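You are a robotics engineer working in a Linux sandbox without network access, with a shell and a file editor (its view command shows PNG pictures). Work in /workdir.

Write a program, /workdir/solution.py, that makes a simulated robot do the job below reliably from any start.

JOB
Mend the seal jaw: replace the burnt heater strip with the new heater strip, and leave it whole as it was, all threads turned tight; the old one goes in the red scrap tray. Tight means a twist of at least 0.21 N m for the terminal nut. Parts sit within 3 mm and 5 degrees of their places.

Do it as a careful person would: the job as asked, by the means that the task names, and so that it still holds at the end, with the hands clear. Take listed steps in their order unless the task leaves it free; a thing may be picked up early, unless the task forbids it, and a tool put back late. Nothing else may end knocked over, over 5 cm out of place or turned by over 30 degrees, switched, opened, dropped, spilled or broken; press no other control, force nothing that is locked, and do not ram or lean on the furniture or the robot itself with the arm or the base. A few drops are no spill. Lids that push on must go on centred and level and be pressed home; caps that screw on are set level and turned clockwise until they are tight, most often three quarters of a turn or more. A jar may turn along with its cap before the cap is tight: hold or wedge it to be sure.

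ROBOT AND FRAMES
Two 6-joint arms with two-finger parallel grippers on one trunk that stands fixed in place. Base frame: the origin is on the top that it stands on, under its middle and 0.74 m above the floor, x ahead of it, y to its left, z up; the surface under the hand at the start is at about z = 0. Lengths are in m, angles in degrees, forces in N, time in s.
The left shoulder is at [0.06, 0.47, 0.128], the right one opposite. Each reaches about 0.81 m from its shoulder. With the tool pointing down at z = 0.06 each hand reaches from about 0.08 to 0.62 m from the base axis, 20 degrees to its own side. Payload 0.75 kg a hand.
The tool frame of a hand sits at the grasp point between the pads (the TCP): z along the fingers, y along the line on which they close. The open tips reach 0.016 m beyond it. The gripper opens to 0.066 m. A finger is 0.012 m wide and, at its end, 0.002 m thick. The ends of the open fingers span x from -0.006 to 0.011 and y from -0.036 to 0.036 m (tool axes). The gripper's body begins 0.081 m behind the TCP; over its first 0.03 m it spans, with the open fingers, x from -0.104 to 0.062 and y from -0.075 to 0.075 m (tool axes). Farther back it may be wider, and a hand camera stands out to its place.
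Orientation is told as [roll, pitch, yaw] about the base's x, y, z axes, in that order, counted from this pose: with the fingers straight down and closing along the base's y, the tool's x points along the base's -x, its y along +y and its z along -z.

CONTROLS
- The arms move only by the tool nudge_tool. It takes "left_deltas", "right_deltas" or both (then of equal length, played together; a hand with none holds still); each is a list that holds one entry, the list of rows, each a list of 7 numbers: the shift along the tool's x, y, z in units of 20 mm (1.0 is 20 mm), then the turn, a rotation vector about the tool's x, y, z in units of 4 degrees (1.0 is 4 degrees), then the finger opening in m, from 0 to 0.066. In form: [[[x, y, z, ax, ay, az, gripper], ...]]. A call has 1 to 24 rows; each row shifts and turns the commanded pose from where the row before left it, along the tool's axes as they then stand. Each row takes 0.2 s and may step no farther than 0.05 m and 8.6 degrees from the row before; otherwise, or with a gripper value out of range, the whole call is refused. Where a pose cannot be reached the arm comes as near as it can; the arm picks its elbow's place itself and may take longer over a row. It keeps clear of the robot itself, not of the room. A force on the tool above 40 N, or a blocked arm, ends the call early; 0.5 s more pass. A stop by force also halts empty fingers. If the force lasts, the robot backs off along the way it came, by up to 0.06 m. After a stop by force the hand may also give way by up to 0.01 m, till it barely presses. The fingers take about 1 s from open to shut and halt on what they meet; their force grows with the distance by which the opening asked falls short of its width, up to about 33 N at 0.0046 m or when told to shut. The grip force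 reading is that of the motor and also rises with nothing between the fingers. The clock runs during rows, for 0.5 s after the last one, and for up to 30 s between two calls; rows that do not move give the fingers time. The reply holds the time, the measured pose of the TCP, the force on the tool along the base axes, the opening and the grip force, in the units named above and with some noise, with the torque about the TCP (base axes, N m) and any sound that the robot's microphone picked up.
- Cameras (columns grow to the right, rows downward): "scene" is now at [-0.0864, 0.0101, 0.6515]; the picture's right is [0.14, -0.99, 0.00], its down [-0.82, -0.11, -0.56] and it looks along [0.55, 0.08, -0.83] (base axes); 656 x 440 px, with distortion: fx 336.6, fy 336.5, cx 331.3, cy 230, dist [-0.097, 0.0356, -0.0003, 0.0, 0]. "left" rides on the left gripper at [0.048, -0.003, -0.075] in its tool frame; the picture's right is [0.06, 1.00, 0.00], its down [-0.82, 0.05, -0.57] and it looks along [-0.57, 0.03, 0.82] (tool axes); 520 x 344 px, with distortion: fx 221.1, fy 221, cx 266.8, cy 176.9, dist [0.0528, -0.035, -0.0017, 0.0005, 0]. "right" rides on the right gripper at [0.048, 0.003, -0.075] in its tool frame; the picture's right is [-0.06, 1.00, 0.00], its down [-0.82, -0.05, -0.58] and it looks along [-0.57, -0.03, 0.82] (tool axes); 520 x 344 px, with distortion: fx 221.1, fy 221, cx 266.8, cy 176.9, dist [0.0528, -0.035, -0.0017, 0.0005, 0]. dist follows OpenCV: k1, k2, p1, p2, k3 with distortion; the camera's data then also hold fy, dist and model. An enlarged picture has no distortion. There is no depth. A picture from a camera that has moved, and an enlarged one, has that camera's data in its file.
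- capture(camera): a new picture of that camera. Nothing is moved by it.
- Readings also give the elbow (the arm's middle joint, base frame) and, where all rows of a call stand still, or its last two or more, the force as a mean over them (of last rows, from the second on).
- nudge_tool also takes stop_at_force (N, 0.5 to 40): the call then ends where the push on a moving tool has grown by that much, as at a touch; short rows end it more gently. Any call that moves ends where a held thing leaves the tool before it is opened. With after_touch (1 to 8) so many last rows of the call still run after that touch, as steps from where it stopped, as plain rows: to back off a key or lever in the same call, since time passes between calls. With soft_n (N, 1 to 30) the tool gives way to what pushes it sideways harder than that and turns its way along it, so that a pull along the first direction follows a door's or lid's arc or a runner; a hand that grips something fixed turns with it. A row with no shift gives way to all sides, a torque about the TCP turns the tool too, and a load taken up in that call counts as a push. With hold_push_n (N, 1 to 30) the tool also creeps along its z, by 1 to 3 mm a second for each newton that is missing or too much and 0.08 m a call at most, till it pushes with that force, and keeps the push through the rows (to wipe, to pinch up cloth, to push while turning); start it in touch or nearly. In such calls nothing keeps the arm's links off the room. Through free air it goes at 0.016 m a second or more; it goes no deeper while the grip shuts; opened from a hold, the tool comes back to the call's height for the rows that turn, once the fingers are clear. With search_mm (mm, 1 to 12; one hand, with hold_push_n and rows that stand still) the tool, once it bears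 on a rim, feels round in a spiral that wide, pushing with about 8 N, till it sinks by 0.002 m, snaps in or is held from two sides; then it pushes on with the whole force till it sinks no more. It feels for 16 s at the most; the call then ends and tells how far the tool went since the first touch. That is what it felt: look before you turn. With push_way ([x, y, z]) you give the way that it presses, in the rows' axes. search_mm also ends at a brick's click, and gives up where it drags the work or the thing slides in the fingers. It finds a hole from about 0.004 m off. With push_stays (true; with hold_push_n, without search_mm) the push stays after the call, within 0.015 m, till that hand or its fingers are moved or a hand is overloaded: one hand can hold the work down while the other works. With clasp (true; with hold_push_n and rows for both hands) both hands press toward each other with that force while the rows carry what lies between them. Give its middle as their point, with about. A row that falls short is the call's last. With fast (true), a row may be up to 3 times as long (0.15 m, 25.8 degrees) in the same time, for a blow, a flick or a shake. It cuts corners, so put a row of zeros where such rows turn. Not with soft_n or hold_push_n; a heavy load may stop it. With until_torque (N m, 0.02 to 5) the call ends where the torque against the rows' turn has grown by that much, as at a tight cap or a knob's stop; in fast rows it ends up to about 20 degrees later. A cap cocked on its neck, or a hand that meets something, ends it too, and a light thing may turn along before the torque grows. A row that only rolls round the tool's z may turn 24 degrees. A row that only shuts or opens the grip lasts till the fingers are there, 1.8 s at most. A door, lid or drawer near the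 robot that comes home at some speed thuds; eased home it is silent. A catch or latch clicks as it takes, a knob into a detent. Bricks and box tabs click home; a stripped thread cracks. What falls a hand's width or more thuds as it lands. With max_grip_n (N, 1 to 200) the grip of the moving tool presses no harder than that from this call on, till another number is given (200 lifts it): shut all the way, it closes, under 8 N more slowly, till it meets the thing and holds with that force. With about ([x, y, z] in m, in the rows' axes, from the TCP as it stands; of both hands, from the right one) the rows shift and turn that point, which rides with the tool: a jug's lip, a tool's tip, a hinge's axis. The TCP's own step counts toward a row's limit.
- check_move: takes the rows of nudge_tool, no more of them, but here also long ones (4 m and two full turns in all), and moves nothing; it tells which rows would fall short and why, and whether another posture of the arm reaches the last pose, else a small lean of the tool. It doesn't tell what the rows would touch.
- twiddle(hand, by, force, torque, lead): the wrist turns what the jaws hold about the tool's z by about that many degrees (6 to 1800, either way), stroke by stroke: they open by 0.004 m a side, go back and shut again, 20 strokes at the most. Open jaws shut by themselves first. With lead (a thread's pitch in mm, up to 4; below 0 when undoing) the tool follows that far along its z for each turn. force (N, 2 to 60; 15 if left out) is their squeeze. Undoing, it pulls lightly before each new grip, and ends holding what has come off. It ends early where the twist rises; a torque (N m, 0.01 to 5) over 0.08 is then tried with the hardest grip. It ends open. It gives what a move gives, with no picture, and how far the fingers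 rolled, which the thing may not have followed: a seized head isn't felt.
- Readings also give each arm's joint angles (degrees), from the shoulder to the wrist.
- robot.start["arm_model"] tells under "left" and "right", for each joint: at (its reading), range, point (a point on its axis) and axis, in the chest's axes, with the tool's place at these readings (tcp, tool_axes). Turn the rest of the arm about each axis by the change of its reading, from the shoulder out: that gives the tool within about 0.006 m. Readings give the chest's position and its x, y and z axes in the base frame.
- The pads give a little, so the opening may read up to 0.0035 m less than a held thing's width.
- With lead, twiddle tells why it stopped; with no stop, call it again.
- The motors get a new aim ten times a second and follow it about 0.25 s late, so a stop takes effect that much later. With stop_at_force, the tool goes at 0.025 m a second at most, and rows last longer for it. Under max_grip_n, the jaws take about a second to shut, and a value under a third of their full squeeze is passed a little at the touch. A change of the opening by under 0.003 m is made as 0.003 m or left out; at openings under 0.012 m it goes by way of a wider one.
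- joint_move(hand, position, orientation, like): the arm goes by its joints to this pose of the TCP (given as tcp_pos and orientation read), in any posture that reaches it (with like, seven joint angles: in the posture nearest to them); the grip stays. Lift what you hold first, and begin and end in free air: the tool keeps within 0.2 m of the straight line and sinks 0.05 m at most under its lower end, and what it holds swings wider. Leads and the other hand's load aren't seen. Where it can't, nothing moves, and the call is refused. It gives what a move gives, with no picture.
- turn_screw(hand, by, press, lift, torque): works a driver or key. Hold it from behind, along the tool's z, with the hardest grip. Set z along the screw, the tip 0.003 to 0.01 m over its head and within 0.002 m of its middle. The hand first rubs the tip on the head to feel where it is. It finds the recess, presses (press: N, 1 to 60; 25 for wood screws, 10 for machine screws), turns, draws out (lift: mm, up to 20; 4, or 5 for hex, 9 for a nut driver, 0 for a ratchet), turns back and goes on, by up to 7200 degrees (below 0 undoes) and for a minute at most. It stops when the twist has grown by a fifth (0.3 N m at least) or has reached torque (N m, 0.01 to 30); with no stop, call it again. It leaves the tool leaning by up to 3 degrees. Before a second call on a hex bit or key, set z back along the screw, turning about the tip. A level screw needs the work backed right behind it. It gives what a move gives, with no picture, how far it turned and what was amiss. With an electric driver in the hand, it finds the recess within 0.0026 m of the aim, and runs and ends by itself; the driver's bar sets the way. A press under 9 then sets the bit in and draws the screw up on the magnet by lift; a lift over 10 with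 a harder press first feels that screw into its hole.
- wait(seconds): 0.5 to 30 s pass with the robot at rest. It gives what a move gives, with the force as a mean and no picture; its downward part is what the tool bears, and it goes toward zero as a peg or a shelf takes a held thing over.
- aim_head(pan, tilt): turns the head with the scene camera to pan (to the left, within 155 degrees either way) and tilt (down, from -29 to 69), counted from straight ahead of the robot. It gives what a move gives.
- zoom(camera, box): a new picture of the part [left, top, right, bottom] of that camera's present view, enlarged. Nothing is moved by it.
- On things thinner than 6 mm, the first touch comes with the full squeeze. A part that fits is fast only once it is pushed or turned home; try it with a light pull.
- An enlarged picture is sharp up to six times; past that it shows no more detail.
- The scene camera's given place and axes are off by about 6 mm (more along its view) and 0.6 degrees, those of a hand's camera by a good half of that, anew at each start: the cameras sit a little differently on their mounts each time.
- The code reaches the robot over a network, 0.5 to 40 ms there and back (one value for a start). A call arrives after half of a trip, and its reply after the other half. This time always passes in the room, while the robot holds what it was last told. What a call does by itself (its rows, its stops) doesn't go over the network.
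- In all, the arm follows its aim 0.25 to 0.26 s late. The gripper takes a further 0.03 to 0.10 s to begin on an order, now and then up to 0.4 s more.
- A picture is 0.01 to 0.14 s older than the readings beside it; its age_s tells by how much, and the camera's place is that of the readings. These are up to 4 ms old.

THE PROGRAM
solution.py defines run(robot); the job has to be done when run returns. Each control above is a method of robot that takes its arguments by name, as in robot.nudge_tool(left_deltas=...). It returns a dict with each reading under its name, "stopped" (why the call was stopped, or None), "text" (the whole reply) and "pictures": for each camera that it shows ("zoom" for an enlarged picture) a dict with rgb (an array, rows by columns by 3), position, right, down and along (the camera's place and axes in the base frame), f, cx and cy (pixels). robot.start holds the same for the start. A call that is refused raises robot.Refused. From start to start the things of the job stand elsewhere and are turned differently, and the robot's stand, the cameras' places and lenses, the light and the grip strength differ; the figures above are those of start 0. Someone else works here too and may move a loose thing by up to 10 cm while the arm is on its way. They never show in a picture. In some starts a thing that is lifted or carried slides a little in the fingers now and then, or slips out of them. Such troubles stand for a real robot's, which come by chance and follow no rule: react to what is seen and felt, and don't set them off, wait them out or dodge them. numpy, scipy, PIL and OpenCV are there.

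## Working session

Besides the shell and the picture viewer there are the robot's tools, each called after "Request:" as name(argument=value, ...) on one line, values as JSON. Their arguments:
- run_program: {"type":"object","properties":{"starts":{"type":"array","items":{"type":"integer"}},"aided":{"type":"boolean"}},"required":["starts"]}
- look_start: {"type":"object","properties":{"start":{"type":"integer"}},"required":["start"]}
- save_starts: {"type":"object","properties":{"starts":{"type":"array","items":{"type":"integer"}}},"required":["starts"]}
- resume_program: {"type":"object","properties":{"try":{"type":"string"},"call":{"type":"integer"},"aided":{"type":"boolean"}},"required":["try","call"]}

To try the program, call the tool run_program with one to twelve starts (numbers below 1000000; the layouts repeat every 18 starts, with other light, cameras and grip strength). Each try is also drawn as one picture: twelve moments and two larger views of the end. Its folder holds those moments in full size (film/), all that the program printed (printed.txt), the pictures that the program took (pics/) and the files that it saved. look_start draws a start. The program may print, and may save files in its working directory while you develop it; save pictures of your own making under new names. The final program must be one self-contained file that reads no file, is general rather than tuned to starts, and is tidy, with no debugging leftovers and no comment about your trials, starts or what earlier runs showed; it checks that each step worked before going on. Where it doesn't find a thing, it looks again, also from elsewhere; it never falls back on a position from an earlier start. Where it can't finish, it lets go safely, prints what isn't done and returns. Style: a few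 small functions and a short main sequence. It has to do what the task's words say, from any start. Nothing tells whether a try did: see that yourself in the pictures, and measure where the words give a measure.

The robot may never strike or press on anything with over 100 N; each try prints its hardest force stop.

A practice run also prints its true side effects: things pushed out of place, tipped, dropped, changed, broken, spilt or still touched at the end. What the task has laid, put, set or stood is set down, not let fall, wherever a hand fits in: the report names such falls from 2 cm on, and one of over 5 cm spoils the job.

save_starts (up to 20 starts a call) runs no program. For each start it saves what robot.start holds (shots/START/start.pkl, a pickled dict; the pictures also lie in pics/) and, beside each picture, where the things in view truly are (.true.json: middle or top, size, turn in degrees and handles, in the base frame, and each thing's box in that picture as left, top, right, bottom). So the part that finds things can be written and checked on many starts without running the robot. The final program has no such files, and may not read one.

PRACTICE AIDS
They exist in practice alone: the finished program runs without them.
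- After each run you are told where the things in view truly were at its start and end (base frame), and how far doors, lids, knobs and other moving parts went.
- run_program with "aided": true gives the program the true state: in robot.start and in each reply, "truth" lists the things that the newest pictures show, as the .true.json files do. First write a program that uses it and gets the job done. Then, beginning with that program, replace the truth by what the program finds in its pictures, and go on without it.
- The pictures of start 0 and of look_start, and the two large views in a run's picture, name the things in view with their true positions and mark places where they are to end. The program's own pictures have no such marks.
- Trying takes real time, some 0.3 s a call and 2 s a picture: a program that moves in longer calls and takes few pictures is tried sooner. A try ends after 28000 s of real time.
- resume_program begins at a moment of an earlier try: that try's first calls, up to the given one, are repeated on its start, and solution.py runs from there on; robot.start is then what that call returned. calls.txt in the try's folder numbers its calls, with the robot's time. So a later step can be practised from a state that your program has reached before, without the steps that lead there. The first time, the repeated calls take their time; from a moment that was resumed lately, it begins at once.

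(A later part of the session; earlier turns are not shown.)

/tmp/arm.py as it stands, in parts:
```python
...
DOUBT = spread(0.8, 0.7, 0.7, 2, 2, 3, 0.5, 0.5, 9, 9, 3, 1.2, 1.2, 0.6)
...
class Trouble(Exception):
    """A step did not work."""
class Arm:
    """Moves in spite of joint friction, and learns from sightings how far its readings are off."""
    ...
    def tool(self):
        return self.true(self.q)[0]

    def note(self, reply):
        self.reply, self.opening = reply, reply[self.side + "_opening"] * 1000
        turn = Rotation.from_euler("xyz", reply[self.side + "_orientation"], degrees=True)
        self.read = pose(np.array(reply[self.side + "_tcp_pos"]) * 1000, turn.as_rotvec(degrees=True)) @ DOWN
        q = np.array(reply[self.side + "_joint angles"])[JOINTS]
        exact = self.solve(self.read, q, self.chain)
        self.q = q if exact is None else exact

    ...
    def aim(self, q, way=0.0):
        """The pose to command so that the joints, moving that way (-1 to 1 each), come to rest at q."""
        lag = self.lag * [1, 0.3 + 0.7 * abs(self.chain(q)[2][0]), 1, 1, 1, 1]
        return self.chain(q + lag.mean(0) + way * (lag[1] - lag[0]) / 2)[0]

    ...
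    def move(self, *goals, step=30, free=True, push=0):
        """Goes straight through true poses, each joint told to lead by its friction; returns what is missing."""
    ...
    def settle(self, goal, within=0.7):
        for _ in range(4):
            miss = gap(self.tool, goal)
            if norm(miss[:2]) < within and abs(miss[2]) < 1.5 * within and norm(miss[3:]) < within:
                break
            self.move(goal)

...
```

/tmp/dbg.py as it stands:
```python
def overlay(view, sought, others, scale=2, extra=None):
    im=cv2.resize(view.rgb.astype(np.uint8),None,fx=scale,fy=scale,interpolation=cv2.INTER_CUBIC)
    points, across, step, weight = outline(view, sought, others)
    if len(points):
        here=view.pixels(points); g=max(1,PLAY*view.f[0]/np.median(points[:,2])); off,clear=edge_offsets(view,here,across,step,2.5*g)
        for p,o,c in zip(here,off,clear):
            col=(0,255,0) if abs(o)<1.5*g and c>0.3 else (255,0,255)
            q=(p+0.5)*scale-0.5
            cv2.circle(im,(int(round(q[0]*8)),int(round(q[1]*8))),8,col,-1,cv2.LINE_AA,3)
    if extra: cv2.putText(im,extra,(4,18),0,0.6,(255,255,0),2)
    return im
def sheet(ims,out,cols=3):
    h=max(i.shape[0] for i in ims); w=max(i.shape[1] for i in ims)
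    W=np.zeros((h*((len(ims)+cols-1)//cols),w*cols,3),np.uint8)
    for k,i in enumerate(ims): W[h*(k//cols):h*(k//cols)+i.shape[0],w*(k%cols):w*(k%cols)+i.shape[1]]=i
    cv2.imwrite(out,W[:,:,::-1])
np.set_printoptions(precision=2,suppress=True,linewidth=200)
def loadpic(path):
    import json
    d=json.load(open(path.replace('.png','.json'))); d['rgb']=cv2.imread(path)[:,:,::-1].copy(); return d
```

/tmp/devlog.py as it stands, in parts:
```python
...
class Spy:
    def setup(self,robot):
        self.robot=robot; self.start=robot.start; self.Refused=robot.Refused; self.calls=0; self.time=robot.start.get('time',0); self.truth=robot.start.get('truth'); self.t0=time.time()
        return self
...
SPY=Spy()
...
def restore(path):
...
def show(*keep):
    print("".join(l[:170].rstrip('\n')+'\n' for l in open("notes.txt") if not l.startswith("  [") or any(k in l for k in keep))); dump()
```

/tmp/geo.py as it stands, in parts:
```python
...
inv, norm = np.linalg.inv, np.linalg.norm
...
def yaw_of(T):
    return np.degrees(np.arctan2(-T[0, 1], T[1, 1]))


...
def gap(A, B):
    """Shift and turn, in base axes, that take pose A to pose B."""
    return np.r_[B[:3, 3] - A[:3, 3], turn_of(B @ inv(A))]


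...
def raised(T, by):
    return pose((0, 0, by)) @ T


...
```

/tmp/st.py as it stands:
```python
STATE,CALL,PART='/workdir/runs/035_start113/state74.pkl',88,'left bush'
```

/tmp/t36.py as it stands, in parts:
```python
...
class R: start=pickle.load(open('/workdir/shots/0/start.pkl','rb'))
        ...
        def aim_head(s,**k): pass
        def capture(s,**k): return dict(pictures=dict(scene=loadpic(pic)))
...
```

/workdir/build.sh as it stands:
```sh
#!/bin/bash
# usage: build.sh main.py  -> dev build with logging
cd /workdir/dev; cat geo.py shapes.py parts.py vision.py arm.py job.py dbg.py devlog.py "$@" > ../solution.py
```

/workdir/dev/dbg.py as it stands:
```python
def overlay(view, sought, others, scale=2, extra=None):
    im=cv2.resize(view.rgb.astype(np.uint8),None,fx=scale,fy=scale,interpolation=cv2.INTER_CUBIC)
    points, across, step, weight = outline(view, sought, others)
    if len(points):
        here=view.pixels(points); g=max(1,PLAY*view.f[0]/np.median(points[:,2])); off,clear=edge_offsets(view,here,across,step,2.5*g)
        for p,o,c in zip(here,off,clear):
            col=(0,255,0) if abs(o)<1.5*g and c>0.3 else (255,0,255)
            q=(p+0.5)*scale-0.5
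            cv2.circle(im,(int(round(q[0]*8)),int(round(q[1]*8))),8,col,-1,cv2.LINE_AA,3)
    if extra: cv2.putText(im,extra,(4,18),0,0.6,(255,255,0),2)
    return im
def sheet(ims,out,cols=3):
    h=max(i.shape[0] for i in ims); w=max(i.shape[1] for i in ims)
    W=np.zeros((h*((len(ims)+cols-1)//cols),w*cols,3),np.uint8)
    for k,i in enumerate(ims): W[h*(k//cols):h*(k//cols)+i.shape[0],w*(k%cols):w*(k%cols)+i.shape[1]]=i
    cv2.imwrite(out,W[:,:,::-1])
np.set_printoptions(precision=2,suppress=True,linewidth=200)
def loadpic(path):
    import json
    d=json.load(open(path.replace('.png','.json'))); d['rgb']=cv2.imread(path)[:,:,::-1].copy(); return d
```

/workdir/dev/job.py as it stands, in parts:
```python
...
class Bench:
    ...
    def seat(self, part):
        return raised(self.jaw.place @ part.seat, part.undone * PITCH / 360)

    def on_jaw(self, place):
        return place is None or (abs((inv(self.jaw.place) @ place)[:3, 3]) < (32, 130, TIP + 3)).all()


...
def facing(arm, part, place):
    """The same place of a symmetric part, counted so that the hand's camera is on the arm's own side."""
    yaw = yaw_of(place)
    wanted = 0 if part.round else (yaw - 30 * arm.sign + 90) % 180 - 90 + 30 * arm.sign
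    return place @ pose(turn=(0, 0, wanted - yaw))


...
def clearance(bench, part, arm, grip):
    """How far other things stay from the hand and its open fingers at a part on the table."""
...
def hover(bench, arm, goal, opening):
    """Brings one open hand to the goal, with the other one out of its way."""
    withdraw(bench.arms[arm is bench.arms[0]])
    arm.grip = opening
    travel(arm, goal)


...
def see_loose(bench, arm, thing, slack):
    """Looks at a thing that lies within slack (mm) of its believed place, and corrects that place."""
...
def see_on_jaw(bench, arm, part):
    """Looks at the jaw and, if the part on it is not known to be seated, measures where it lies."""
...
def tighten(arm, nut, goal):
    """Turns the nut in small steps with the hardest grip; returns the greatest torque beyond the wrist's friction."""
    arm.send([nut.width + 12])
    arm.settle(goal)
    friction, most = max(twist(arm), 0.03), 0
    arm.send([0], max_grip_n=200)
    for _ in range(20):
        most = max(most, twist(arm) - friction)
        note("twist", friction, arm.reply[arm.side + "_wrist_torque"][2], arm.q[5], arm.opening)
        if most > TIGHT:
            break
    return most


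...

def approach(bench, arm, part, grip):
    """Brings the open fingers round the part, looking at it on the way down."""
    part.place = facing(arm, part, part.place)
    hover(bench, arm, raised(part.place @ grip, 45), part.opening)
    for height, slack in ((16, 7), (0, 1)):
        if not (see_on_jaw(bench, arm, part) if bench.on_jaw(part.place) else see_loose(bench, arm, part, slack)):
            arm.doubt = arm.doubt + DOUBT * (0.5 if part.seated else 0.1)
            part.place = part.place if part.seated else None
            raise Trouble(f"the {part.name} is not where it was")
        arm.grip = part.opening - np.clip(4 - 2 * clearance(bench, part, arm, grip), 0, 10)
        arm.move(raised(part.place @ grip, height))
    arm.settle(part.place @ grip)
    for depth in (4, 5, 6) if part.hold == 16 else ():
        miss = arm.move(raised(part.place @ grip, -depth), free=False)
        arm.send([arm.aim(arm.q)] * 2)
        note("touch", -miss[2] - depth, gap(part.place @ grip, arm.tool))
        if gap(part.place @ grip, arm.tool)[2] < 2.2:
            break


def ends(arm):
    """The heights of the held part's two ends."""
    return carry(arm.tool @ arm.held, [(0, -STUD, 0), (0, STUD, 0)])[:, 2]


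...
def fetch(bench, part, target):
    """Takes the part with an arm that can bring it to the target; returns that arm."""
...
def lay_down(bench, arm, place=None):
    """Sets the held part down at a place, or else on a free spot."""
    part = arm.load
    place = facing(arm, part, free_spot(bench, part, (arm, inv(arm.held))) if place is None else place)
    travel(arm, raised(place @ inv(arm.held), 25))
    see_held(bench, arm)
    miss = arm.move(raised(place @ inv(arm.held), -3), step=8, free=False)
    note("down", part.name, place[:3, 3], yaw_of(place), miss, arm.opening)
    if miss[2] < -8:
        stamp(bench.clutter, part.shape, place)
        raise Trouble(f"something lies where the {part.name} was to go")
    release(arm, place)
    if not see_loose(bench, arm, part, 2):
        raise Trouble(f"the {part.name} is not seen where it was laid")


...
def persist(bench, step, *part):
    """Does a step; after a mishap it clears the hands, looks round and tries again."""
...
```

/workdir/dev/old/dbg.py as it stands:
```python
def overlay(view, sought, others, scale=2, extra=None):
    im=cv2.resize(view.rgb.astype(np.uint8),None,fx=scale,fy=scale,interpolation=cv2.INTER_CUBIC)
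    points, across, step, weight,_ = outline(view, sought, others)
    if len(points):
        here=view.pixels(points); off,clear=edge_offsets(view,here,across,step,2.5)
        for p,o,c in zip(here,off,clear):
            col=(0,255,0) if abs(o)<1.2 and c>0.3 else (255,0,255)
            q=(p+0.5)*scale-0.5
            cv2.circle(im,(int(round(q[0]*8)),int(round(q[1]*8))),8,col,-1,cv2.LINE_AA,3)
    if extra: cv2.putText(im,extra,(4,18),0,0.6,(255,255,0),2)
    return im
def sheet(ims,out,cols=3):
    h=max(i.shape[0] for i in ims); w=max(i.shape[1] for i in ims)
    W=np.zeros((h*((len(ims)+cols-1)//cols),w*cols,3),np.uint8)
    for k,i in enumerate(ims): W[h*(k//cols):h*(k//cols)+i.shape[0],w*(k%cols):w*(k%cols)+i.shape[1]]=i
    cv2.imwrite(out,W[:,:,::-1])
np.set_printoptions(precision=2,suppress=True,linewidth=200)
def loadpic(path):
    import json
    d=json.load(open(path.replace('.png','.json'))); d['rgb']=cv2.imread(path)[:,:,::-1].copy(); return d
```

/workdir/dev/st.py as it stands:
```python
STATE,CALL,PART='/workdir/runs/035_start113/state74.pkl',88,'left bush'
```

```bash
cd /workdir; cat > dev/e28.py <<'E'
_send=Arm.send
def send(self,aims,**o):
    r=_send(self,aims,**o)
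    note('     sent',SPY.calls,len(aims),'tool',self.tool[:3,3],'cmd-read',gap(self.read,self.sent)[:3],'F',self.reply[self.side+'_ft_force'],'lag',self.lag[:,1:3].ravel())
    return r
Arm.send=send
def run(robot):
    robot=SPY.setup(robot); bench=restore(STATE); T=bench.T; part=T[PART]
    try:
        fetch(bench,part,bench.seat(part))
    except Trouble as t: print(t)
    finally: show('share')
E
echo "STATE,PART='/workdir/runs/047_start140/state276.pkl','new strip'" > dev/st.py; ./build.sh st.py e28.py; grep -h "^touch" runs/047_start*/notes.txt | cut -c1-100
```

```text
touch 0.6509303720603796 [ 0.58  0.51  0.75 -0.14 -0.07 -0.04]
touch 0.33792348234310765 [ 0.55  0.29  0.44  0.06 -0.37 -0.08]
touch 0.6319494197135498 [ 0.06  0.43  0.73  0.16 -0.07  0.3 ]
touch 0.40213180896643763 [ 0.59 -0.47  0.5  -0.17 -0.15  0.4 ]
touch 0.7465265047798262 [ 0.32  1.58  0.75  0.43 -0.33  0.02]
touch 0.009686562317028802 [ 0.16 -0.11  0.01 -0.25 -0.15  0.06]
touch 2.3465499591786916 [2.01 0.66 2.94 0.7  0.07 0.17]
touch 2.454491899626472 [ 2.38  0.99  2.57  0.56 -0.07 -0.36]
touch 2.5508349407168573 [ 2.42  1.06  2.54  0.66  0.16 -0.1 ]
touch 0.06830464238436207 [-0.24 -0.29  0.18 -0.21  0.04 -0.41]
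touch 0.05325602457783418 [ 1.24  0.76  0.15  0.28 -0.37 -0.  ]
touch 0.6277967216160505 [-1.09 -0.13  0.53 -0.38 -0.04  0.04]
touch 0.5858579599029632 [-0.36 -0.29  0.71 -0.08 -0.01 -0.18]
touch 1.26789354391002 [ 1.51 -0.25  1.27 -0.4  -0.1   0.34]
touch 0.7007650984019644 [ 0.33  0.33  0.7   0.18 -0.12  0.18]
touch 0.6403566707360397 [-0.11 -0.75  0.64 -0.44 -0.17 -0.11]
touch 0.5162316112854004 [ 1.13  0.73  0.62  0.35 -0.56 -0.14]
touch 0.013793878766563239 [ 0.21 -0.54  0.39 -0.16  0.   -0.17]
touch -0.23416352276784203 [-0.19 -0.18 -0.02  0.03  0.05  0.25]
touch 0.3159690417215799 [ 0.13  0.29  0.42 -0.21  0.04  0.07]
touch 0.428530535560979 [ 0.31 -0.22  0.53  0.11 -0.23  0.3 ]
touch 1.453569489980012 [ 1.11 -0.07  1.44 -0.64 -0.04  0.  ]
touch 0.29170772984728366 [-0.05  1.38  0.28  0.4  -0.22 -0.44]
touch 0.9313214611752514 [ 0.   -0.77  0.93 -0.24 -0.08  0.12]
touch 1.1775875461447818 [-0.06  0.54  1.18  0.2   0.05  0.1 ]
touch 0.7512882214556029 [-0.56 -0.85  3.05 -0.09  0.11  0.08]
touch 0.7168844995101935 [-0.13 -1.63  0.8  -1.   -0.27 -0.04]
touch 0.8765791568753958 [-0.39  0.25  0.87 -0.01 -0.31 -0.11]
```

Request:
resume_program(try="047_start140", call=276, aided=true)

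```text
start 140: the program ran to its end; ended at 430 s after 22 calls; force stops 0; side effects: none; picture: runs/048_start140/film.png
truly, at the start (base frame, m): new heater strip middle [0.183, -0.285, 0.005], turned -3.0 degrees; seal cover middle [0.2, 0.0, 0.047], turned -90.0 degrees; clamp frame middle [0.2, 0.0, 0.05], turned -90.0 degrees; terminal nut middle [0.2, 0.1, 0.073], turned -90.0 degrees; terminal nut middle [0.2, -0.1, 0.073], turned -90.0 degrees; red scrap tray top [0.31, 0.28, 0.004], turned -90.0 degrees; leaflet middle [0.541, 0.066, 0.133], turned -85.0 degrees; red scrap tray middle [0.31, 0.28, 0.015], turned -90.0 degrees
truly, at the end (base frame, m): new heater strip middle [0.184, -0.285, 0.005], turned -4.0 degrees; seal cover middle [0.431, 0.415, 0.011], turned -91.0 degrees; clamp frame middle [0.304, -0.023, 0.004], turned -91.0 degrees; ceramic bush middle [0.346, 0.477, 0.006], turned -91.0 degrees; ceramic bush middle [0.275, -0.183, 0.006], turned -90.0 degrees; terminal nut middle [0.191, 0.246, 0.008], turned -108.0 degrees; terminal nut middle [0.229, -0.219, 0.008], turned 37.0 degrees; burnt heater strip middle [0.312, 0.286, 0.009], turned -90.0 degrees; red scrap tray top [0.31, 0.28, 0.004], turned -90.0 degrees; red scrap tray middle [0.31, 0.28, 0.015], turned -90.0 degrees; leaflet middle [0.541, 0.066, 0.133], turned -85.0 degrees
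the new strip is not in the fingers
fetch new strip right [ 0. -0. 90.]
     sent 277 19 tool [249.73 360.94 250.94] cmd-read [ 0.49 -1.18  5.17] F [0.2, 0.6, -1.9] lag [-1.8  -0.96  0.01 -0.43]
     sent 278 12 tool [ 180.08 -272.95   62.47] cmd-read [1.91 3.79 2.01] F [1.0, 0.8, -2.2] lag [-1.67 -0.76  0.02  0.11]
  [281] t=413.5 STRIP share 1.00 x [-0.09 -0.08  0.25  0.18 -0.16 -0.03] sd [0.85 0.07 0.75 0.96 0.5  0.05]
     sent 282 5 tool [ 181.77 -271.23   32.24] cmd-read [0.37 2.29 2.97] F [0.7, 0.1, -1.3] lag [-1.61 -0.77  0.15  0.08]
  [285] t=415.6 STRIP share 0.97 x [ 0.18  0.29 -0.09  0.31 -0.1  -0.03] sd [0.87 0.07 0.51 0.96 0.4  0.05]
     sent 286 4 tool [ 181.58 -271.19   16.95] cmd-read [0.5  2.16 2.1 ] F [2.7, 2.3, 3.3] lag [-1.63 -0.75  0.11  0.13]
     sent 287 4 tool [ 181.37 -271.18   16.96] cmd-read [0.46 1.99 1.97] F [1.7, 0.4, 1.0] lag [-1.61 -0.74  0.16  0.15]
     sent 288 4 tool [ 181.38 -271.28   16.96] cmd-read [0.23 1.91 1.83] F [-0.4, 1.6, 0.6] lag [-1.6  -0.73  0.19  0.18]
     sent 289 4 tool [ 180.86 -272.27   16.96] cmd-read [0.53 2.74 1.7 ] F [0.5, 0.2, -0.9] lag [-1.58 -0.72  0.22  0.21]
     sent 290 4 tool [ 181.58 -271.19   16.85] cmd-read [-0.34  1.71 -2.35] F [-2.5, -4.7, 22.5] lag [-1.57 -0.7   0.25  0.25]
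     sent 291 2 tool [ 181.58 -271.58   16.96] cmd-read [1.11 3.2  2.44] F [-1.1, -1.0, 1.0] lag [-1.57 -0.7   0.25  0.25]
touch 0.8509723439434644 [ 1.41  0.77  0.96  0.34 -0.16 -0.25]
     sent 292 1 tool [ 181.78 -271.67   16.96] cmd-read [0.91 3.3  2.44] F [-2.1, -1.9, 0.3] lag [-1.57 -0.7   0.25  0.25]
shut new strip 13.100000000000001 [ 1.39  0.   16.95] [ 0.2 -0.1  0. ]
!! 293 ['time: 427.4', "right joints allow a turn about the tool's z of: [110.0, -230.0]", 'stopped in row 8 (right hand): the held thing left the tool; the commanded pos
SLIP new strip from [ 180.17 -272.35    0.  ] at [ 181.05 -272.49   79.71] now [('new heater strip', [0.184, -0.285, 0.005], -4.0, 0), ('burnt heater strip', [0.312, 0.28

cost {'nudge_tool': (11, 23, 21), 'capture': (5, 4, 0), 'zoom': (4, 2, 0), 'wait': (1, 1, 2), 'joint_move': (1, 1, 1)} real 33
```

```bash
cd /workdir; python3 - <<'E'
p='dev/job.py'; s=open(p).read()
a=s.index('def approach('); b=s.index('def ends(')
s=s[:a]+'''def approach(bench, arm, part, grip):
    """Brings the open fingers round the part, looking at it on the way; at a strip they go down till they touch."""
    part.place, thin = facing(arm, part, part.place), part.hold == 16
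    hover(bench, arm, raised(part.place @ grip, 45), part.opening)
    for height, slack in ((16, 7), (3 * thin, 1)):
        if not (see_on_jaw(bench, arm, part) if bench.on_jaw(part.place) else see_loose(bench, arm, part, slack)):
            arm.doubt = arm.doubt + DOUBT * (0.5 if part.seated else 0.1)
            part.place = part.place if part.seated else None
            raise Trouble(f"the {part.name} is not where it was")
        arm.grip = part.opening - np.clip(4 - 2 * clearance(bench, part, arm, grip), 0, 10)
        arm.move(raised(part.place @ grip, height))
    arm.settle(raised(part.place @ grip, height))
    for push in (3, 5, 7) if thin else ():
        arm.move(raised(part.place @ grip, -1.5), free=False, push=push)
        note("touch", arm.reply[arm.side + "_ft_force"], gap(part.place @ grip, arm.tool))
        arm.send([arm.aim(arm.q)] * 2)
        note("  eased", gap(part.place @ grip, arm.tool))
        if gap(part.place @ grip, arm.tool)[2] < 2.2:
            break


'''+s[b:]
s=s.replace('''    miss = arm.move(raised(place @ inv(arm.held), -3), step=8, free=False)
    note("down", part.name, place[:3, 3], yaw_of(place), miss, arm.opening)
    if miss[2] < -8:''','''    miss = arm.move(raised(place @ inv(arm.held), -1.5), step=8, free=False, push=1.5)
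    note("down", part.name, place[:3, 3], yaw_of(place), miss, arm.opening, arm.reply[arm.side + "_ft_force"])
    if miss[2] < -6.5:''')
s=s.replace('''    for _ in range(20):
        if arm.move(raised(arm.tool, -8), step=4, free=False)[2] < -6:''','''    for _ in range(30):
        if arm.move(raised(arm.tool, -5), free=False)[2] < -4:''')
open(p,'w').write(s)
E
for s in 130 132 134 135 137; do echo "--- $s"; grep -nE -B3 -A12 "^TROUBLE" runs/047_start$s/notes.txt | grep -vE "(TRAY|BUSH_FROM_AFAR|NUT) share (0.9|1.0)" | cut -c1-230; done; grep -h "^down" runs/047_start*/notes.txt | awk '{print}' | cut -c1-130 | sed -n 1,200p | python3 -c "
import sys,re,numpy as np
z=[float(re.findall(r'\[([^\]]*)\]',l)[1].split()[2]) for l in sys.stdin]; print(np.percentile(z,[0,5,25,50,75,95,100]))"
```

```text
--- 130
161-held [ 0.62 -0.04 16.09] [ 0.29  0.27 89.96]
162-!! 306 ['time: 441.3', "right joints allow a turn about the tool's z of: [200.0, -140.0]", 'stopped in row 4 (right hand): the held thing left the tool; the commanded pose is now the measured one']
163-SLIP new strip from [238.2  -42.31  85.17] at [239.65 -41.01  76.56] now [('new heater strip', [0.249, -0.05, 0.041], -90.0, 0), ('burnt heater strip', [0.36, 0.228, 0.009], -90.0, 0)]
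164:TROUBLE 311 the new strip is not in the fingers
166-  [317] t=449.9 BURNT share 0.67 x [ 1.96  0.73  0.09  0.07  0.06 -0.4 ] sd [1.31 0.9  1.89 0.43 0.49 0.32]
167-  [318] t=449.9 STRIP share 0.02 x [1.59 0.13 0.03 0.   0.   2.73] sd [0.2  4.12 2.45 0.5  0.5  0.22]
168-  [319] t=449.9 STRIP share 0.03 x [ 0.64 -0.2  -0.    0.    0.    2.57] sd [0.2  4.47 2.49 0.5  0.5  0.23]
169-  [320] t=449.9 STRIP share 0.03 x [-1.42 -3.52  0.11  0.03 -0.    0.01] sd [1.2  1.86 2.46 0.49 0.5  0.36]
170-  [321] t=449.9 STRIP share 0.00 x [ 2.4  -0.51  0.02 -0.02  0.    0.92] sd [1.59 2.85 2.37 0.49 0.5  0.51]
171-  [322] t=449.9 STRIP share 0.03 x [ 1.27  3.62 -0.17 -0.11  0.    4.91] sd [1.21 1.02 2.5  0.49 0.5  0.31]
172-  [323] t=449.9 STRIP share 0.00 x [-2.08 -0.01  0.01  0.   -0.   -0.03] sd [0.89 2.23 2.31 0.49 0.5  0.45]
173-spot new strip None
174-  [324] t=449.9 COVER share 0.97 x [ 0.81 -0.2  -2.63  0.28  0.01  0.11] sd [1.12 1.11 1.6  0.34 0.48 0.27]
175-  [325] t=449.9 FRAME share 0.98 x [ 1.   -0.73 -1.51 -0.02  0.19 -0.35] sd [0.85 0.31 1.26 0.44 0.36 0.3 ]
--- 132
148-== 274 t=404.2 scrap burnt strip [('new heater strip', [0.177, -0.147, 0.005], -69.0, 0), ('burnt heater strip', [0.412, 0.335, 0.009], -90.0, 0)]
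149-fetch new strip right [ 3.14 -3.14 89.96]
150-  [279] t=414.8 STRIP share 0.09 x [-24.18  12.19   7.5    2.73   0.6    0.12] sd [1.71 3.73 2.52 1.23 1.6  0.22]
151:TROUBLE 279 the new strip is not where it was
153-  [284] t=421.8 BURNT share 0.95 x [ 6.24 -1.04 -1.37 -0.4  -0.01  0.15] sd [1.5  1.01 1.85 0.34 0.49 0.3 ]
154-  [285] t=421.8 STRIP share 0.98 x [-1.7   0.58  0.96 -0.22  0.01  1.6 ] sd [0.45 0.46 1.67 0.46 0.49 0.14]
155-spot new strip (array([122.05, -73.9 ,   0.96]), np.float64(21.604428146928786), np.float64(1.0))
156-  [286] t=421.8 COVER share 0.95 x [ 1.08 -2.75 -0.86  0.    0.02  0.5 ] sd [1.09 0.27 1.37 0.48 0.5  0.41]
157-  [287] t=421.8 FRAME share 1.00 x [ 1.09  2.99 -2.01 -0.27 -0.21 -0.18] sd [0.37 0.91 1.67 0.3  0.46 0.1 ]
162-fetch new strip right [ 15.69 -15.69  89.  ]
163-  [296] t=438.0 STRIP share 0.99 x [ 0.89  2.68 -0.77  0.31 -0.6   0.02] sd [0.38 0.94 0.57 0.51 0.91 0.05]
--- 134
226-== 429 t=554.4 put_on frame [('clamp frame', [0.25, -0.051, 0.05], -90.0, 0)]
227-fetch right bush right [ 0. -0. 90.]
228-  [432] t=560.1 BUSH share 0.00 x [30.9   9.01  5.07  0.53 -1.09 -0.04] sd [0.76 1.12 2.7  1.58 1.6  0.64]
229:TROUBLE 432 the right bush is not where it was
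231-  [437] t=566.0 BURNT share 0.65 x [ 1.69  0.45  0.66  0.14 -0.02  0.3 ] sd [1.18 0.61 1.65 0.39 0.49 0.3 ]
233-spot right bush (array([ 270.07, -340.3 ,   -1.08]), np.float64(-0.07996852796812397), np.float64(1.0))
237-fetch right bush right [ 0. -0. 90.]
238-  [444] t=573.2 BUSH share 0.98 x [-2.66  1.71 -1.04 -0.5   0.36  0.02] sd [0.17 0.36 1.05 1.19 1.   1.4 ]
239-  [447] t=575.2 BUSH share 1.00 x [-0.09  0.08  0.15 -0.44 -0.03  0.02] sd [0.18 0.32 0.67 1.14 1.02 1.4 ]
240-shut right bush 16.299999999999997 [ 0.19  0.   18.2 ] [0.01 0.3  0.1 ]
241-lift [-0.25  0.63 -1.11 -0.16  0.38  0.06] 16.299999999999997
--- 135
195-shut frame 43.1 [-0.3   0.   17.12] [-0.   0.   0.1]
196-!! 368 ['time: 498.9', "right joints allow a turn about the tool's z of: [220.0, -120.0]", 'stopped in row 9 (right hand): the held thing left the tool; the commanded pose is now the measured one']
197-SLIP frame from [ 389.76 -170.52    0.  ] at [ 389.83 -170.73   85.62] now [('clamp frame', [0.405, -0.164, 0.004], -89.0, 0)]
198:TROUBLE 373 the frame is not in the fingers
200-  [379] t=508.4 BURNT share 0.96 x [ 0.31 -0.3  -1.44 -0.19  0.01  0.32] sd [1.24 0.52 1.6  0.43 0.49 0.35]
201-  [380] t=508.4 FRAME share 0.99 x [ 0.06 -0.59  0.12 -0.33  0.14  0.54] sd [1.14 0.55 1.51 0.4  0.35 0.31]
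202-spot frame (array([ 392.06, -172.59,    0.12]), np.float64(0.5406620405266884), np.float64(0.9999999999999999))
207-fetch frame right [ 0. -0. 90.]
208-  [388] t=522.8 FRAME share 0.98 x [ 0.77  1.37  0.16 -0.13  0.08  0.02] sd [0.04 0.43 0.26 0.21 0.53 0.04]
209-  [392] t=524.8 FRAME share 0.97 x [ 0.05  0.31 -0.11 -0.1  -0.05  0.05] sd [0.04 0.43 0.19 0.17 0.53 0.04]
210-shut frame 43.1 [-0.18  0.   16.28] [0.1 0.1 0.1]
--- 137
251-== 469 t=592.0 put_on cover [('seal cover', [0.25, 0.049, 0.047], -90.0, 0)]
252-fetch frame left [ -0.  -0. -90.]
253-  [473] t=596.0 FRAME share 0.15 x [26.7   5.63 -0.83  0.3  -0.41  0.71] sd [0.4  2.12 1.26 0.83 1.22 0.29]
254:TROUBLE 473 the frame is not where it was
256-  [478] t=602.9 BURNT share 0.70 x [ 7.46  0.45  2.74  0.81 -0.01  0.01] sd [1.32 0.97 1.8  0.33 0.48 0.26]
257-  [479] t=602.9 FRAME share 1.00 x [ 1.15 -1.1   1.51  0.15  0.1   0.26] sd [0.79 0.22 0.96 0.44 0.32 0.37]
258-spot frame (array([433.15,  42.9 ,   1.51]), np.float64(0.25944514558179516), np.float64(1.0))
263-fetch frame left [ -3.14  -3.14 -89.96]
264-  [488] t=618.0 FRAME share 0.97 x [ 1.25  1.57  0.17  0.09 -0.08  0.27] sd [0.06 0.44 0.33 0.24 0.54 0.05]
265-  [492] t=620.0 FRAME share 0.94 x [ 0.12  0.06 -0.06 -0.01 -0.03  0.07] sd [0.04 0.46 0.2  0.17 0.5  0.04]
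266-shut frame 43.0 [ 0.24  0.   17.13] [-0.7   0.19 -0.31]
[-5.     -4.5775 -3.2125 -2.845  -2.475  -0.3045  0.    ]
```

```bash
cd /workdir; grep -vE "^  \[|^stroke|^twist|draw" runs/047_start137/notes.txt | sed -n 55,140p | cut -c1-170; for s in 130 131 132 133 134 135 136 137 138 139 141; do echo $s $(grep -c "search" runs/047_start$s/notes.txt) $(grep -c "hung" runs/047_start$s/notes.txt) $(grep -c "draw" runs/047_start$s/notes.txt) $(grep -c "^fetch" runs/047_start$s/notes.txt) $(grep -c '^!!' runs/047_start$s/notes.txt); done
```

```text
   feel [-0.86 -0.89 -6.37 -0.1   0.05 -0.08]
   feel [-1.17 -0.65 -1.1   0.09 -0.07 -0.08]
seated [ 0.  0.  0.  0.  0. -0.]
== 321 t=456.7 put_on new strip [('new heater strip', [0.249, 0.049, 0.041], -90.0, 0), ('burnt heater strip', [0.361, 0.335, 0.009], -90.0, 0)]
fetch cover left [ -0.  -0. -90.]
shut cover 19.099999999999998 [-0.05  0.   28.15] [ 0.79 -0.21  0.02]
lift [ 0.35 -1.52 -1.15  0.24  0.16 -0.17] 19.099999999999998
held [ 0.61  0.02 27.24] [ -0.05   0.05 -90.08]
above [ 0.   -0.   -0.22 -0.04 -0.01 -0.11]
   feel [ 0.86 -0.62 -1.12  0.05 -0.09 -0.05]
   straight [ 0.95 -1.03  2.89 -0.14 -0.2  -0.06]
   feel [ 1.05 -1.02  2.79 -0.15 -0.2   0.04]
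lift [-0.14  0.61  1.58 -0.13 -0.04 -0.04] 19.099999999999998
held [ 0.65 -0.04 27.01] [ -0.35   0.35 -90.14]
above [-0.01  0.3   0.49  0.23 -0.05 -0.11]
   feel [-0.38 -0.11 -3.13  0.12  0.07 -0.17]
   feel [ 0.21 -1.14 -0.5  -0.08 -0.23  0.02]
seated [ 0.28 -1.34 -0.03  0.    0.    0.02]
fetch cover left [ -0.  -0. -90.]
shut cover 19.099999999999998 [ 0.89  0.   28.85] [-0.3   0.59  0.2 ]
lift [-0.42  0.6   0.67 -0.04  0.16 -0.04] 19.099999999999998
held [ 0.98  0.01 28.43] [ -0.18   0.17 -90.16]
above [-0.38  0.15  0.45 -0.05 -0.05  0.11]
   feel [ 0.48 -1.06 -0.76 -0.05 -0.03  0.07]
   straight [ 0.56 -1.07  3.28 -0.44 -0.25  0.05]
   feel [ 0.56 -0.96  3.27 -0.44 -0.15  0.06]
lift [ 0.3  -1.49  0.19 -0.13  0.16 -0.03] 19.099999999999998
held [ 1.07  0.01 28.56] [ -0.43   0.42 -90.14]
above [ 0.46 -0.38  0.38  0.07 -0.15 -0.07]
   feel [-0.49  0.7  -2.14  0.26  0.07 -0.12]
   feel [ 0.29 -1.1  -0.33 -0.14 -0.04 -0.04]
seated [ 0.23 -1.52 -0.01  0.    0.   -0.08]
fetch cover left [ -0.  -0. -90.]
shut cover 19.099999999999998 [ 0.53  0.   27.65] [-0.29  0.61  0.08]
lift [ 0.09 -0.21  0.34  0.07  0.07 -0.14] 19.099999999999998
held [ 0.4  -0.07 26.94] [ -0.27   0.24 -90.12]
above [-0.31 -0.17 -0.71 -0.34 -0.19 -0.05]
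   feel [-0.64  1.12 -3.37  0.44  0.15 -0.07]
   feel [-0.06 -0.19 -0.24 -0.05 -0.06  0.  ]
seated [ 0.04 -0.89 -0.03  0.01  0.   -0.09]
== 469 t=592.0 put_on cover [('seal cover', [0.25, 0.049, 0.047], -90.0, 0)]
fetch frame left [ -0.  -0. -90.]
TROUBLE 473 the frame is not where it was
spot frame (array([433.15,  42.9 ,   1.51]), np.float64(0.25944514558179516), np.float64(1.0))
fetch frame left [ -3.14  -3.14 -89.96]
shut frame 43.0 [ 0.24  0.   17.13] [-0.7   0.19 -0.31]
lift [ 0.01 -0.9   0.75 -0.41 -0.1  -0.13] 43.0
held [ 0.32  0.06 16.82] [ -3.15   3.11 -90.13]
above [ 0.19 -0.    0.11 -0.09 -0.09  0.11]
   feel [ 0.24 -0.12 -1.01  0.2   0.04  0.16]
   feel [-0.2  -0.18 -1.02 -0.01 -0.04 -0.04]
seated [ 0.  0.  0.  0.  0. -0.]
== 519 t=646.0 put_on frame [('clamp frame', [0.249, 0.05, 0.05], -90.0, 0)]
fetch right bush right [ 0. -0. 90.]
shut right bush 16.1 [-0.87  0.   18.03] [0.11 0.08 0.1 ]
lift [-1.36 -0.59 -0.22 -0.05  0.12 -0.17] 16.1
held [-0.98  0.01 17.93] [ 0.06  0.06 90.  ]
above [-0.25 -0.2  -0.46  0.08 -0.01  0.08]
   feel [-0.35 -0.02 -0.59  0.27 -0.12  0.07]
   feel [-0.37  0.24 -1.9  -0.01  0.1   0.17]
seated [0. 0. 0. 0. 0. 0.]
== 546 t=683.2 put_on right bush [('ceramic bush', [0.252, 0.255, 0.006], -90.0, 0), ('ceramic bush', [0.25, -0.051, 0.06], -90.0, 0)]
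fetch left bush left [ -0.  -0. -90.]
shut left bush 16.1 [ 0.12  0.   18.14] [ 0.  -0.1  0.1]
lift [-0.52 -0.61 -0.47  0.2   0.03 -0.12] 16.1
held [ 0.29  0.03 17.96] [ -0.07   0.08 -90.  ]
above [ 0.39  0.3  -0.34  0.05 -0.04 -0.11]
   feel [ 0.56 -1.06 -1.06 -0.07  0.07 -0.05]
   feel [-0.13 -0.79 -1.05 -0.18 -0.1  -0.03]
seated [0. 0. 0. 0. 0. 0.]
== 569 t=714.1 put_on left bush [('ceramic bush', [0.25, 0.15, 0.06], -90.0, 0), ('ceramic bush', [0.25, -0.051, 0.06], -90.0, 0)]
fetch right nut right [ 0. -0. 90.]
shut right nut 29.0 [ 1.09  0.   18.67] [ 0.19 -0.1  -0.01]
lift [-0.28 -0.52  0.19 -0.02 -0.02 -0.05] 29.0
held [ 0.86  0.   19.2 ] [ 0.11  0.11 90.  ]
   feel [ 0.18  0.03  0.1  -0.08 -0.15  0.12]
pull [ 0.29 -0.7   2.84 -0.34  0.13 -0.19]
back [ 0.19 -0.69  2.71 -0.   -0.   -0.1 ]
!! 622 ['time: 833.5', "right joints allow a turn about the tool's z of: [130.0, -210.0]", 'stopped in row 4 (right hand): the torque grew by the amount asked; the comman
== 635 t=851.2 put_on right nut [('terminal nut', [0.478, 0.383, 0.008], -105.0, 0), ('terminal nut', [0.25, -0.05, 0.073], 15.0, 0)]
fetch left nut left [ -0.  -0. -90.]
shut left nut 29.0 [ 0.28  0.   17.76] [-0.1  -0.69 -0.12]
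lift [ 1.16  0.4   3.68  0.06 -0.36 -0.15] 29.0
held [ 1.09 -0.01 17.47] [  0.     0.01 -90.  ]
   feel [ 0.44  0.32  0.23  0.18 -0.23  0.2 ]
pull [ 0.03  1.03  3.08  0.7   0.23 -0.06]
130 0 0 19 15 3
131 0 0 12 14 2
132 0 0 11 15 2
133 0 0 13 14 2
134 0 0 11 16 2
135 0 0 12 15 3
136 0 1 12 14 2
137 0 0 12 17 2
138 0 0 10 15 2
139 0 0 11 14 3
141 0 0 10 15 2
```

```bash
cd /workdir; cat > dev/e28.py <<'E'
def run(robot):
    robot=SPY.setup(robot); bench=restore(STATE); T=bench.T
    try:
        print(persist(bench,put_on,T[PART]))
    finally: show()
E
./build.sh st.py e28.py
```

```text
(no output)
```

Request:
resume_program(try="047_start140", call=276, aided=true)

```text
start 140: the program ran to its end; ended at 475 s after 70 calls; force stops 0; side effects: none; picture: runs/049_start140/film.png
truly, at the start (base frame, m): new heater strip middle [0.183, -0.285, 0.005], turned -3.0 degrees; seal cover middle [0.2, 0.0, 0.047], turned -90.0 degrees; clamp frame middle [0.2, 0.0, 0.05], turned -90.0 degrees; terminal nut middle [0.2, 0.1, 0.073], turned -90.0 degrees; terminal nut middle [0.2, -0.1, 0.073], turned -90.0 degrees; red scrap tray top [0.31, 0.28, 0.004], turned -90.0 degrees; leaflet middle [0.541, 0.066, 0.133], turned -85.0 degrees; red scrap tray middle [0.31, 0.28, 0.015], turned -90.0 degrees
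truly, at the end (base frame, m): new heater strip middle [0.2, 0.001, 0.041], turned 90.0 degrees; seal cover middle [0.431, 0.415, 0.011], turned -91.0 degrees; clamp frame middle [0.304, -0.023, 0.004], turned -91.0 degrees; ceramic bush middle [0.346, 0.477, 0.006], turned -91.0 degrees; ceramic bush middle [0.275, -0.183, 0.006], turned -90.0 degrees; terminal nut middle [0.191, 0.246, 0.008], turned -108.0 degrees; terminal nut middle [0.229, -0.219, 0.008], turned 37.0 degrees; burnt heater strip middle [0.312, 0.286, 0.009], turned -90.0 degrees; red scrap tray top [0.31, 0.28, 0.004], turned -90.0 degrees; red scrap tray middle [0.31, 0.28, 0.015], turned -90.0 degrees; leaflet middle [0.541, 0.066, 0.133], turned -85.0 degrees
Mishap: the new strip is not in the fingers.
True
fetch new strip right [ 0. -0. 90.]
touch [-3.1, -0.7, 14.1] [-0.43  0.44  0.75  0.33  0.06 -0.07]
  eased [-0.43  0.25  0.75  0.23  0.16  0.03]
shut new strip 13.100000000000001 [-0.44  0.   16.75] [-0.09  0.    0.  ]
!! 291 ['time: 424.0', "right joints allow a turn about the tool's z of: [110.0, -230.0]", 'stopped in row 5 (right hand): the held thing left the tool; the commanded pos
SLIP new strip from [ 179.91 -272.2     0.  ] at [ 179.98 -270.69   49.33] now [('new heater strip', [0.184, -0.282, 0.005], -3.0, 0), ('burnt heater strip', [0.312, 0.28
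TROUBLE 296 the new strip is not in the fingers
spot new strip (array([ 180.79, -269.41,   -0.58]), np.float64(-91.81836300284162), np.float64(0.9999999999999999))
fetch new strip right [ 0. -0. 90.]
touch [-0.3, -1.4, 8.7] [-0.9  -0.55  0.54 -0.17 -0.02 -0.13]
  eased [-1.01 -0.85  0.74 -0.27 -0.02 -0.02]
shut new strip 13.100000000000001 [-0.98  0.   16.74] [0.1  0.11 0.11]
lift [-0.92  0.69 -1.2  -0.19  0.22 -0.07] 13.100000000000001
held [-0.24 -0.08 18.21] [ 0.33  0.33 90.  ]
above [-0.52 -1.48 -2.03 -0.31  0.1   0.02]
   feel [-0.38 -0.27 -4.65 -0.42  0.09 -0.02]
   feel [-0.24  1.37 -0.88  0.07 -0.03 -0.05]
seated [ 0.  0.  0.  0.  0. -0.]
== 346 t=474.7 put_on new strip [('new heater strip', [0.2, 0.001, 0.041], 90.0, 0), ('burnt heater strip', [0.312, 0.286, 0.009], -90.0, 0)]

cost {'nudge_tool': (27, 80, 65), 'capture': (13, 13, 0), 'zoom': (27, 29, 0), 'wait': (1, 2, 2), 'joint_move': (1, 1, 1), 'aim_head': (1, 1, 1)} real 142
```

```bash
cd /workdir; ls runs/047_start140/pics | sed -n 1,400p | grep -E "^(27[6-9]|28)" | tr '\n' ' '; ls *.png 2>/dev/null | head -40; ls runs | head -8; python3 - <<'E'
import cv2,glob,numpy as np
f=sorted(glob.glob('/workdir/runs/049_start140/pics/*.png'))
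print([x.split('/')[-1] for x in f][:14])
ims=[cv2.resize(cv2.imread(x),(520,344)) for x in f[:9]]
cv2.imwrite('/tmp/a.png',np.vstack([np.hstack(ims[k:k+3]) for k in (0,3,6)]))
E
```

```text
277_left.json 277_left.png 278_zoom.json 278_zoom.png 279_zoom.json 279_zoom.png 281_left.json 281_left.png 282_zoom.json 282_zoom.png 283_zoom.json 283_zoom.png 285_left.json 285_left.png 286_zoom.json 286_zoom.png 287_zoom.json 287_zoom.png 289_left.json 289_left.png 002_start1
003_start1
004_start4
005_start4
005_start7
006_start4
007_start4
008_start4
['318_zoom.png', '321_right.png', '322_zoom.png', '323_zoom.png', '325_right.png', '326_zoom.png', '327_zoom.png', '334_right.png', '336_right.png', '337_scene.png', '342_scene.png', '343_zoom.png', '344_zoom.png', '345_zoom.png']
```

View /tmp/a.png

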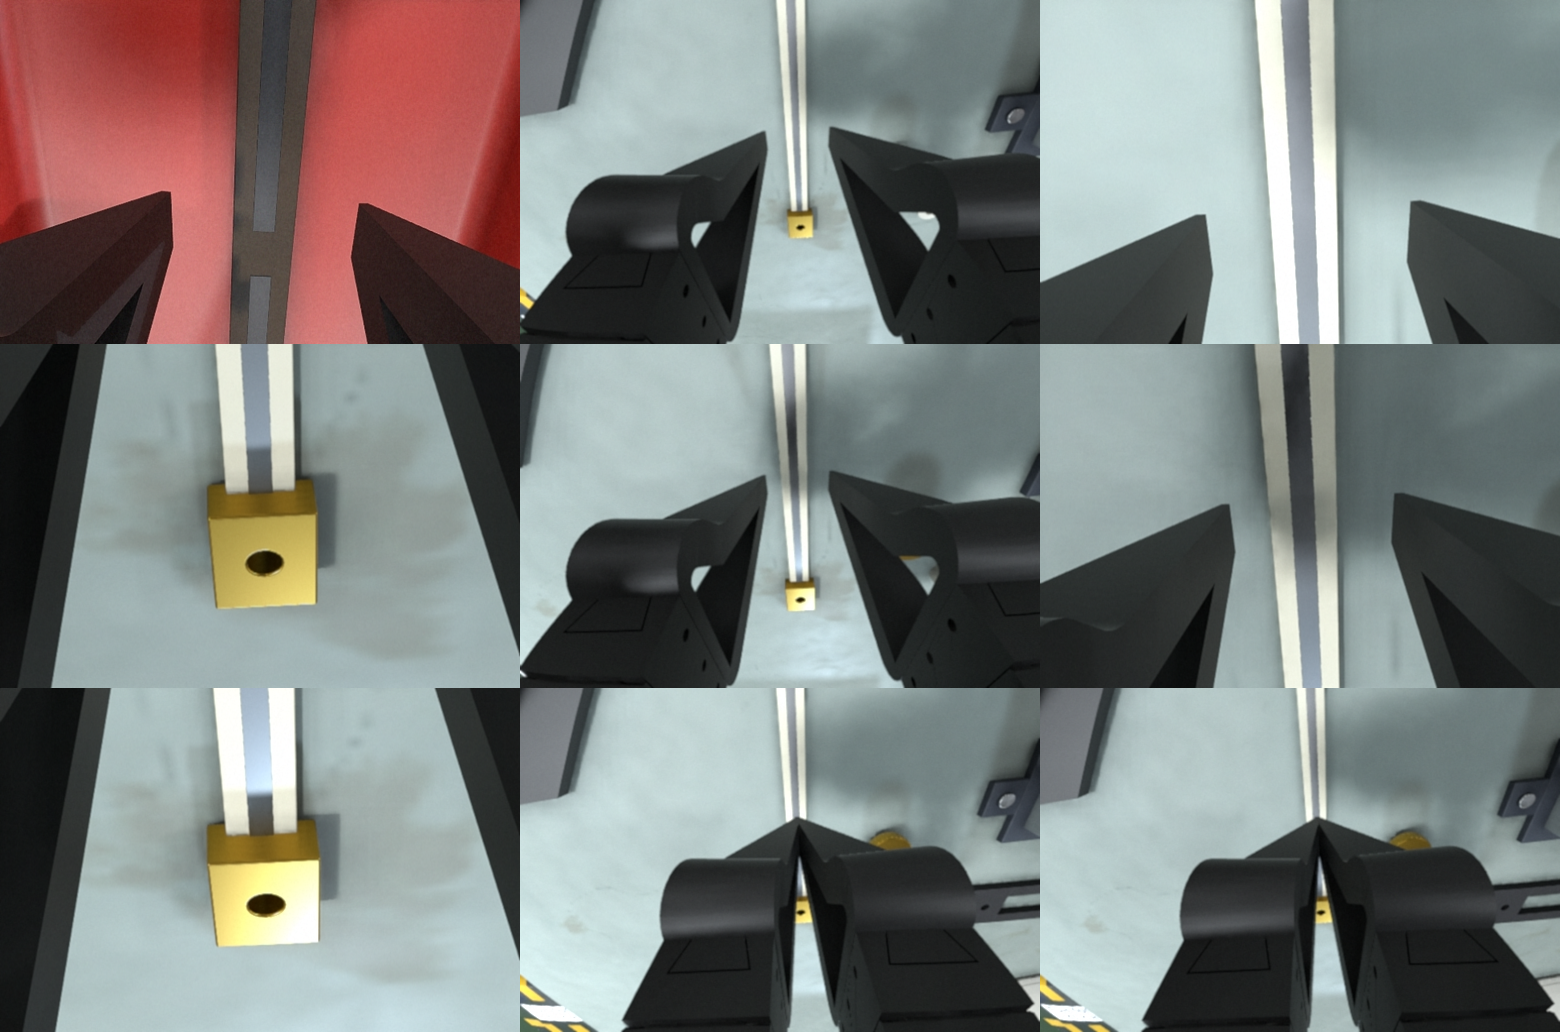

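```bash
cd /workdir; cat > solution.py <<'E'
import cv2, numpy as np
def run(robot):
    robot.aim_head(pan=5,tilt=42)
    v=robot.capture(camera='scene')['pictures']['scene']; cv2.imwrite('whole.png',v['rgb'][:,:,::-1])
    ims=[robot.zoom(camera='scene',box=b)['pictures']['zoom']['rgb'] for b in ([220,150,330,225],[320,150,430,225],[220,215,330,290],[320,215,430,290])]
    cv2.imwrite('leaf.png',np.vstack([np.hstack(ims[:2]),np.hstack(ims[2:])])[:,:,::-1])
    robot.aim_head(pan=-40,tilt=62)
    v=robot.capture(camera='scene')['pictures']['scene']; cv2.imwrite('whole2.png',v['rgb'][:,:,::-1])
    R=np.array([v['right'],v['down'],v['along']]); ims=[]
    for p in ([0.283,-0.277,0],[0.083,-0.267,0]):
        c=R@(np.array(p)-v['position']); u=c[:2]/c[2]*v['f']+[v['cx'],v['cy']]
        ims.append(robot.zoom(camera='scene',box=[int(u[0]-54),int(u[1]-36),int(u[0]+54),int(u[1]+36)])['pictures']['zoom']['rgb'])
    cv2.imwrite('ends.png',np.hstack(ims)[:,:,::-1])
E
```

```text
(no output)
```

Request:
resume_program(try="047_start140", call=12, aided=true)

```text
start 140: the program ran to its end; ended at 15 s after 10 calls; force stops 0; side effects: none; picture: runs/050_start140/film.png
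truly, at the start (base frame, m): new heater strip middle [0.183, -0.285, 0.005], turned -3.0 degrees; seal cover middle [0.2, 0.0, 0.047], turned -90.0 degrees; clamp frame middle [0.2, 0.0, 0.05], turned -90.0 degrees; terminal nut middle [0.2, 0.1, 0.073], turned -90.0 degrees; terminal nut middle [0.2, -0.1, 0.073], turned -90.0 degrees; red scrap tray top [0.31, 0.28, 0.004], turned -90.0 degrees; leaflet middle [0.541, 0.066, 0.133], turned -85.0 degrees; red scrap tray middle [0.31, 0.28, 0.015], turned -90.0 degrees
truly, at the end (base frame, m): new heater strip middle [0.183, -0.285, 0.005], turned -3.0 degrees; seal cover middle [0.2, 0.0, 0.047], turned -90.0 degrees; clamp frame middle [0.2, 0.0, 0.05], turned -90.0 degrees; ceramic bush middle [0.2, -0.1, 0.06], turned -90.0 degrees; terminal nut middle [0.2, 0.1, 0.073], turned -90.0 degrees; terminal nut middle [0.2, -0.1, 0.073], turned -90.0 degrees; red scrap tray top [0.31, 0.28, 0.004], turned -90.0 degrees; red scrap tray middle [0.31, 0.28, 0.015], turned -90.0 degrees; leaflet middle [0.541, 0.066, 0.133], turned -85.0 degrees
```

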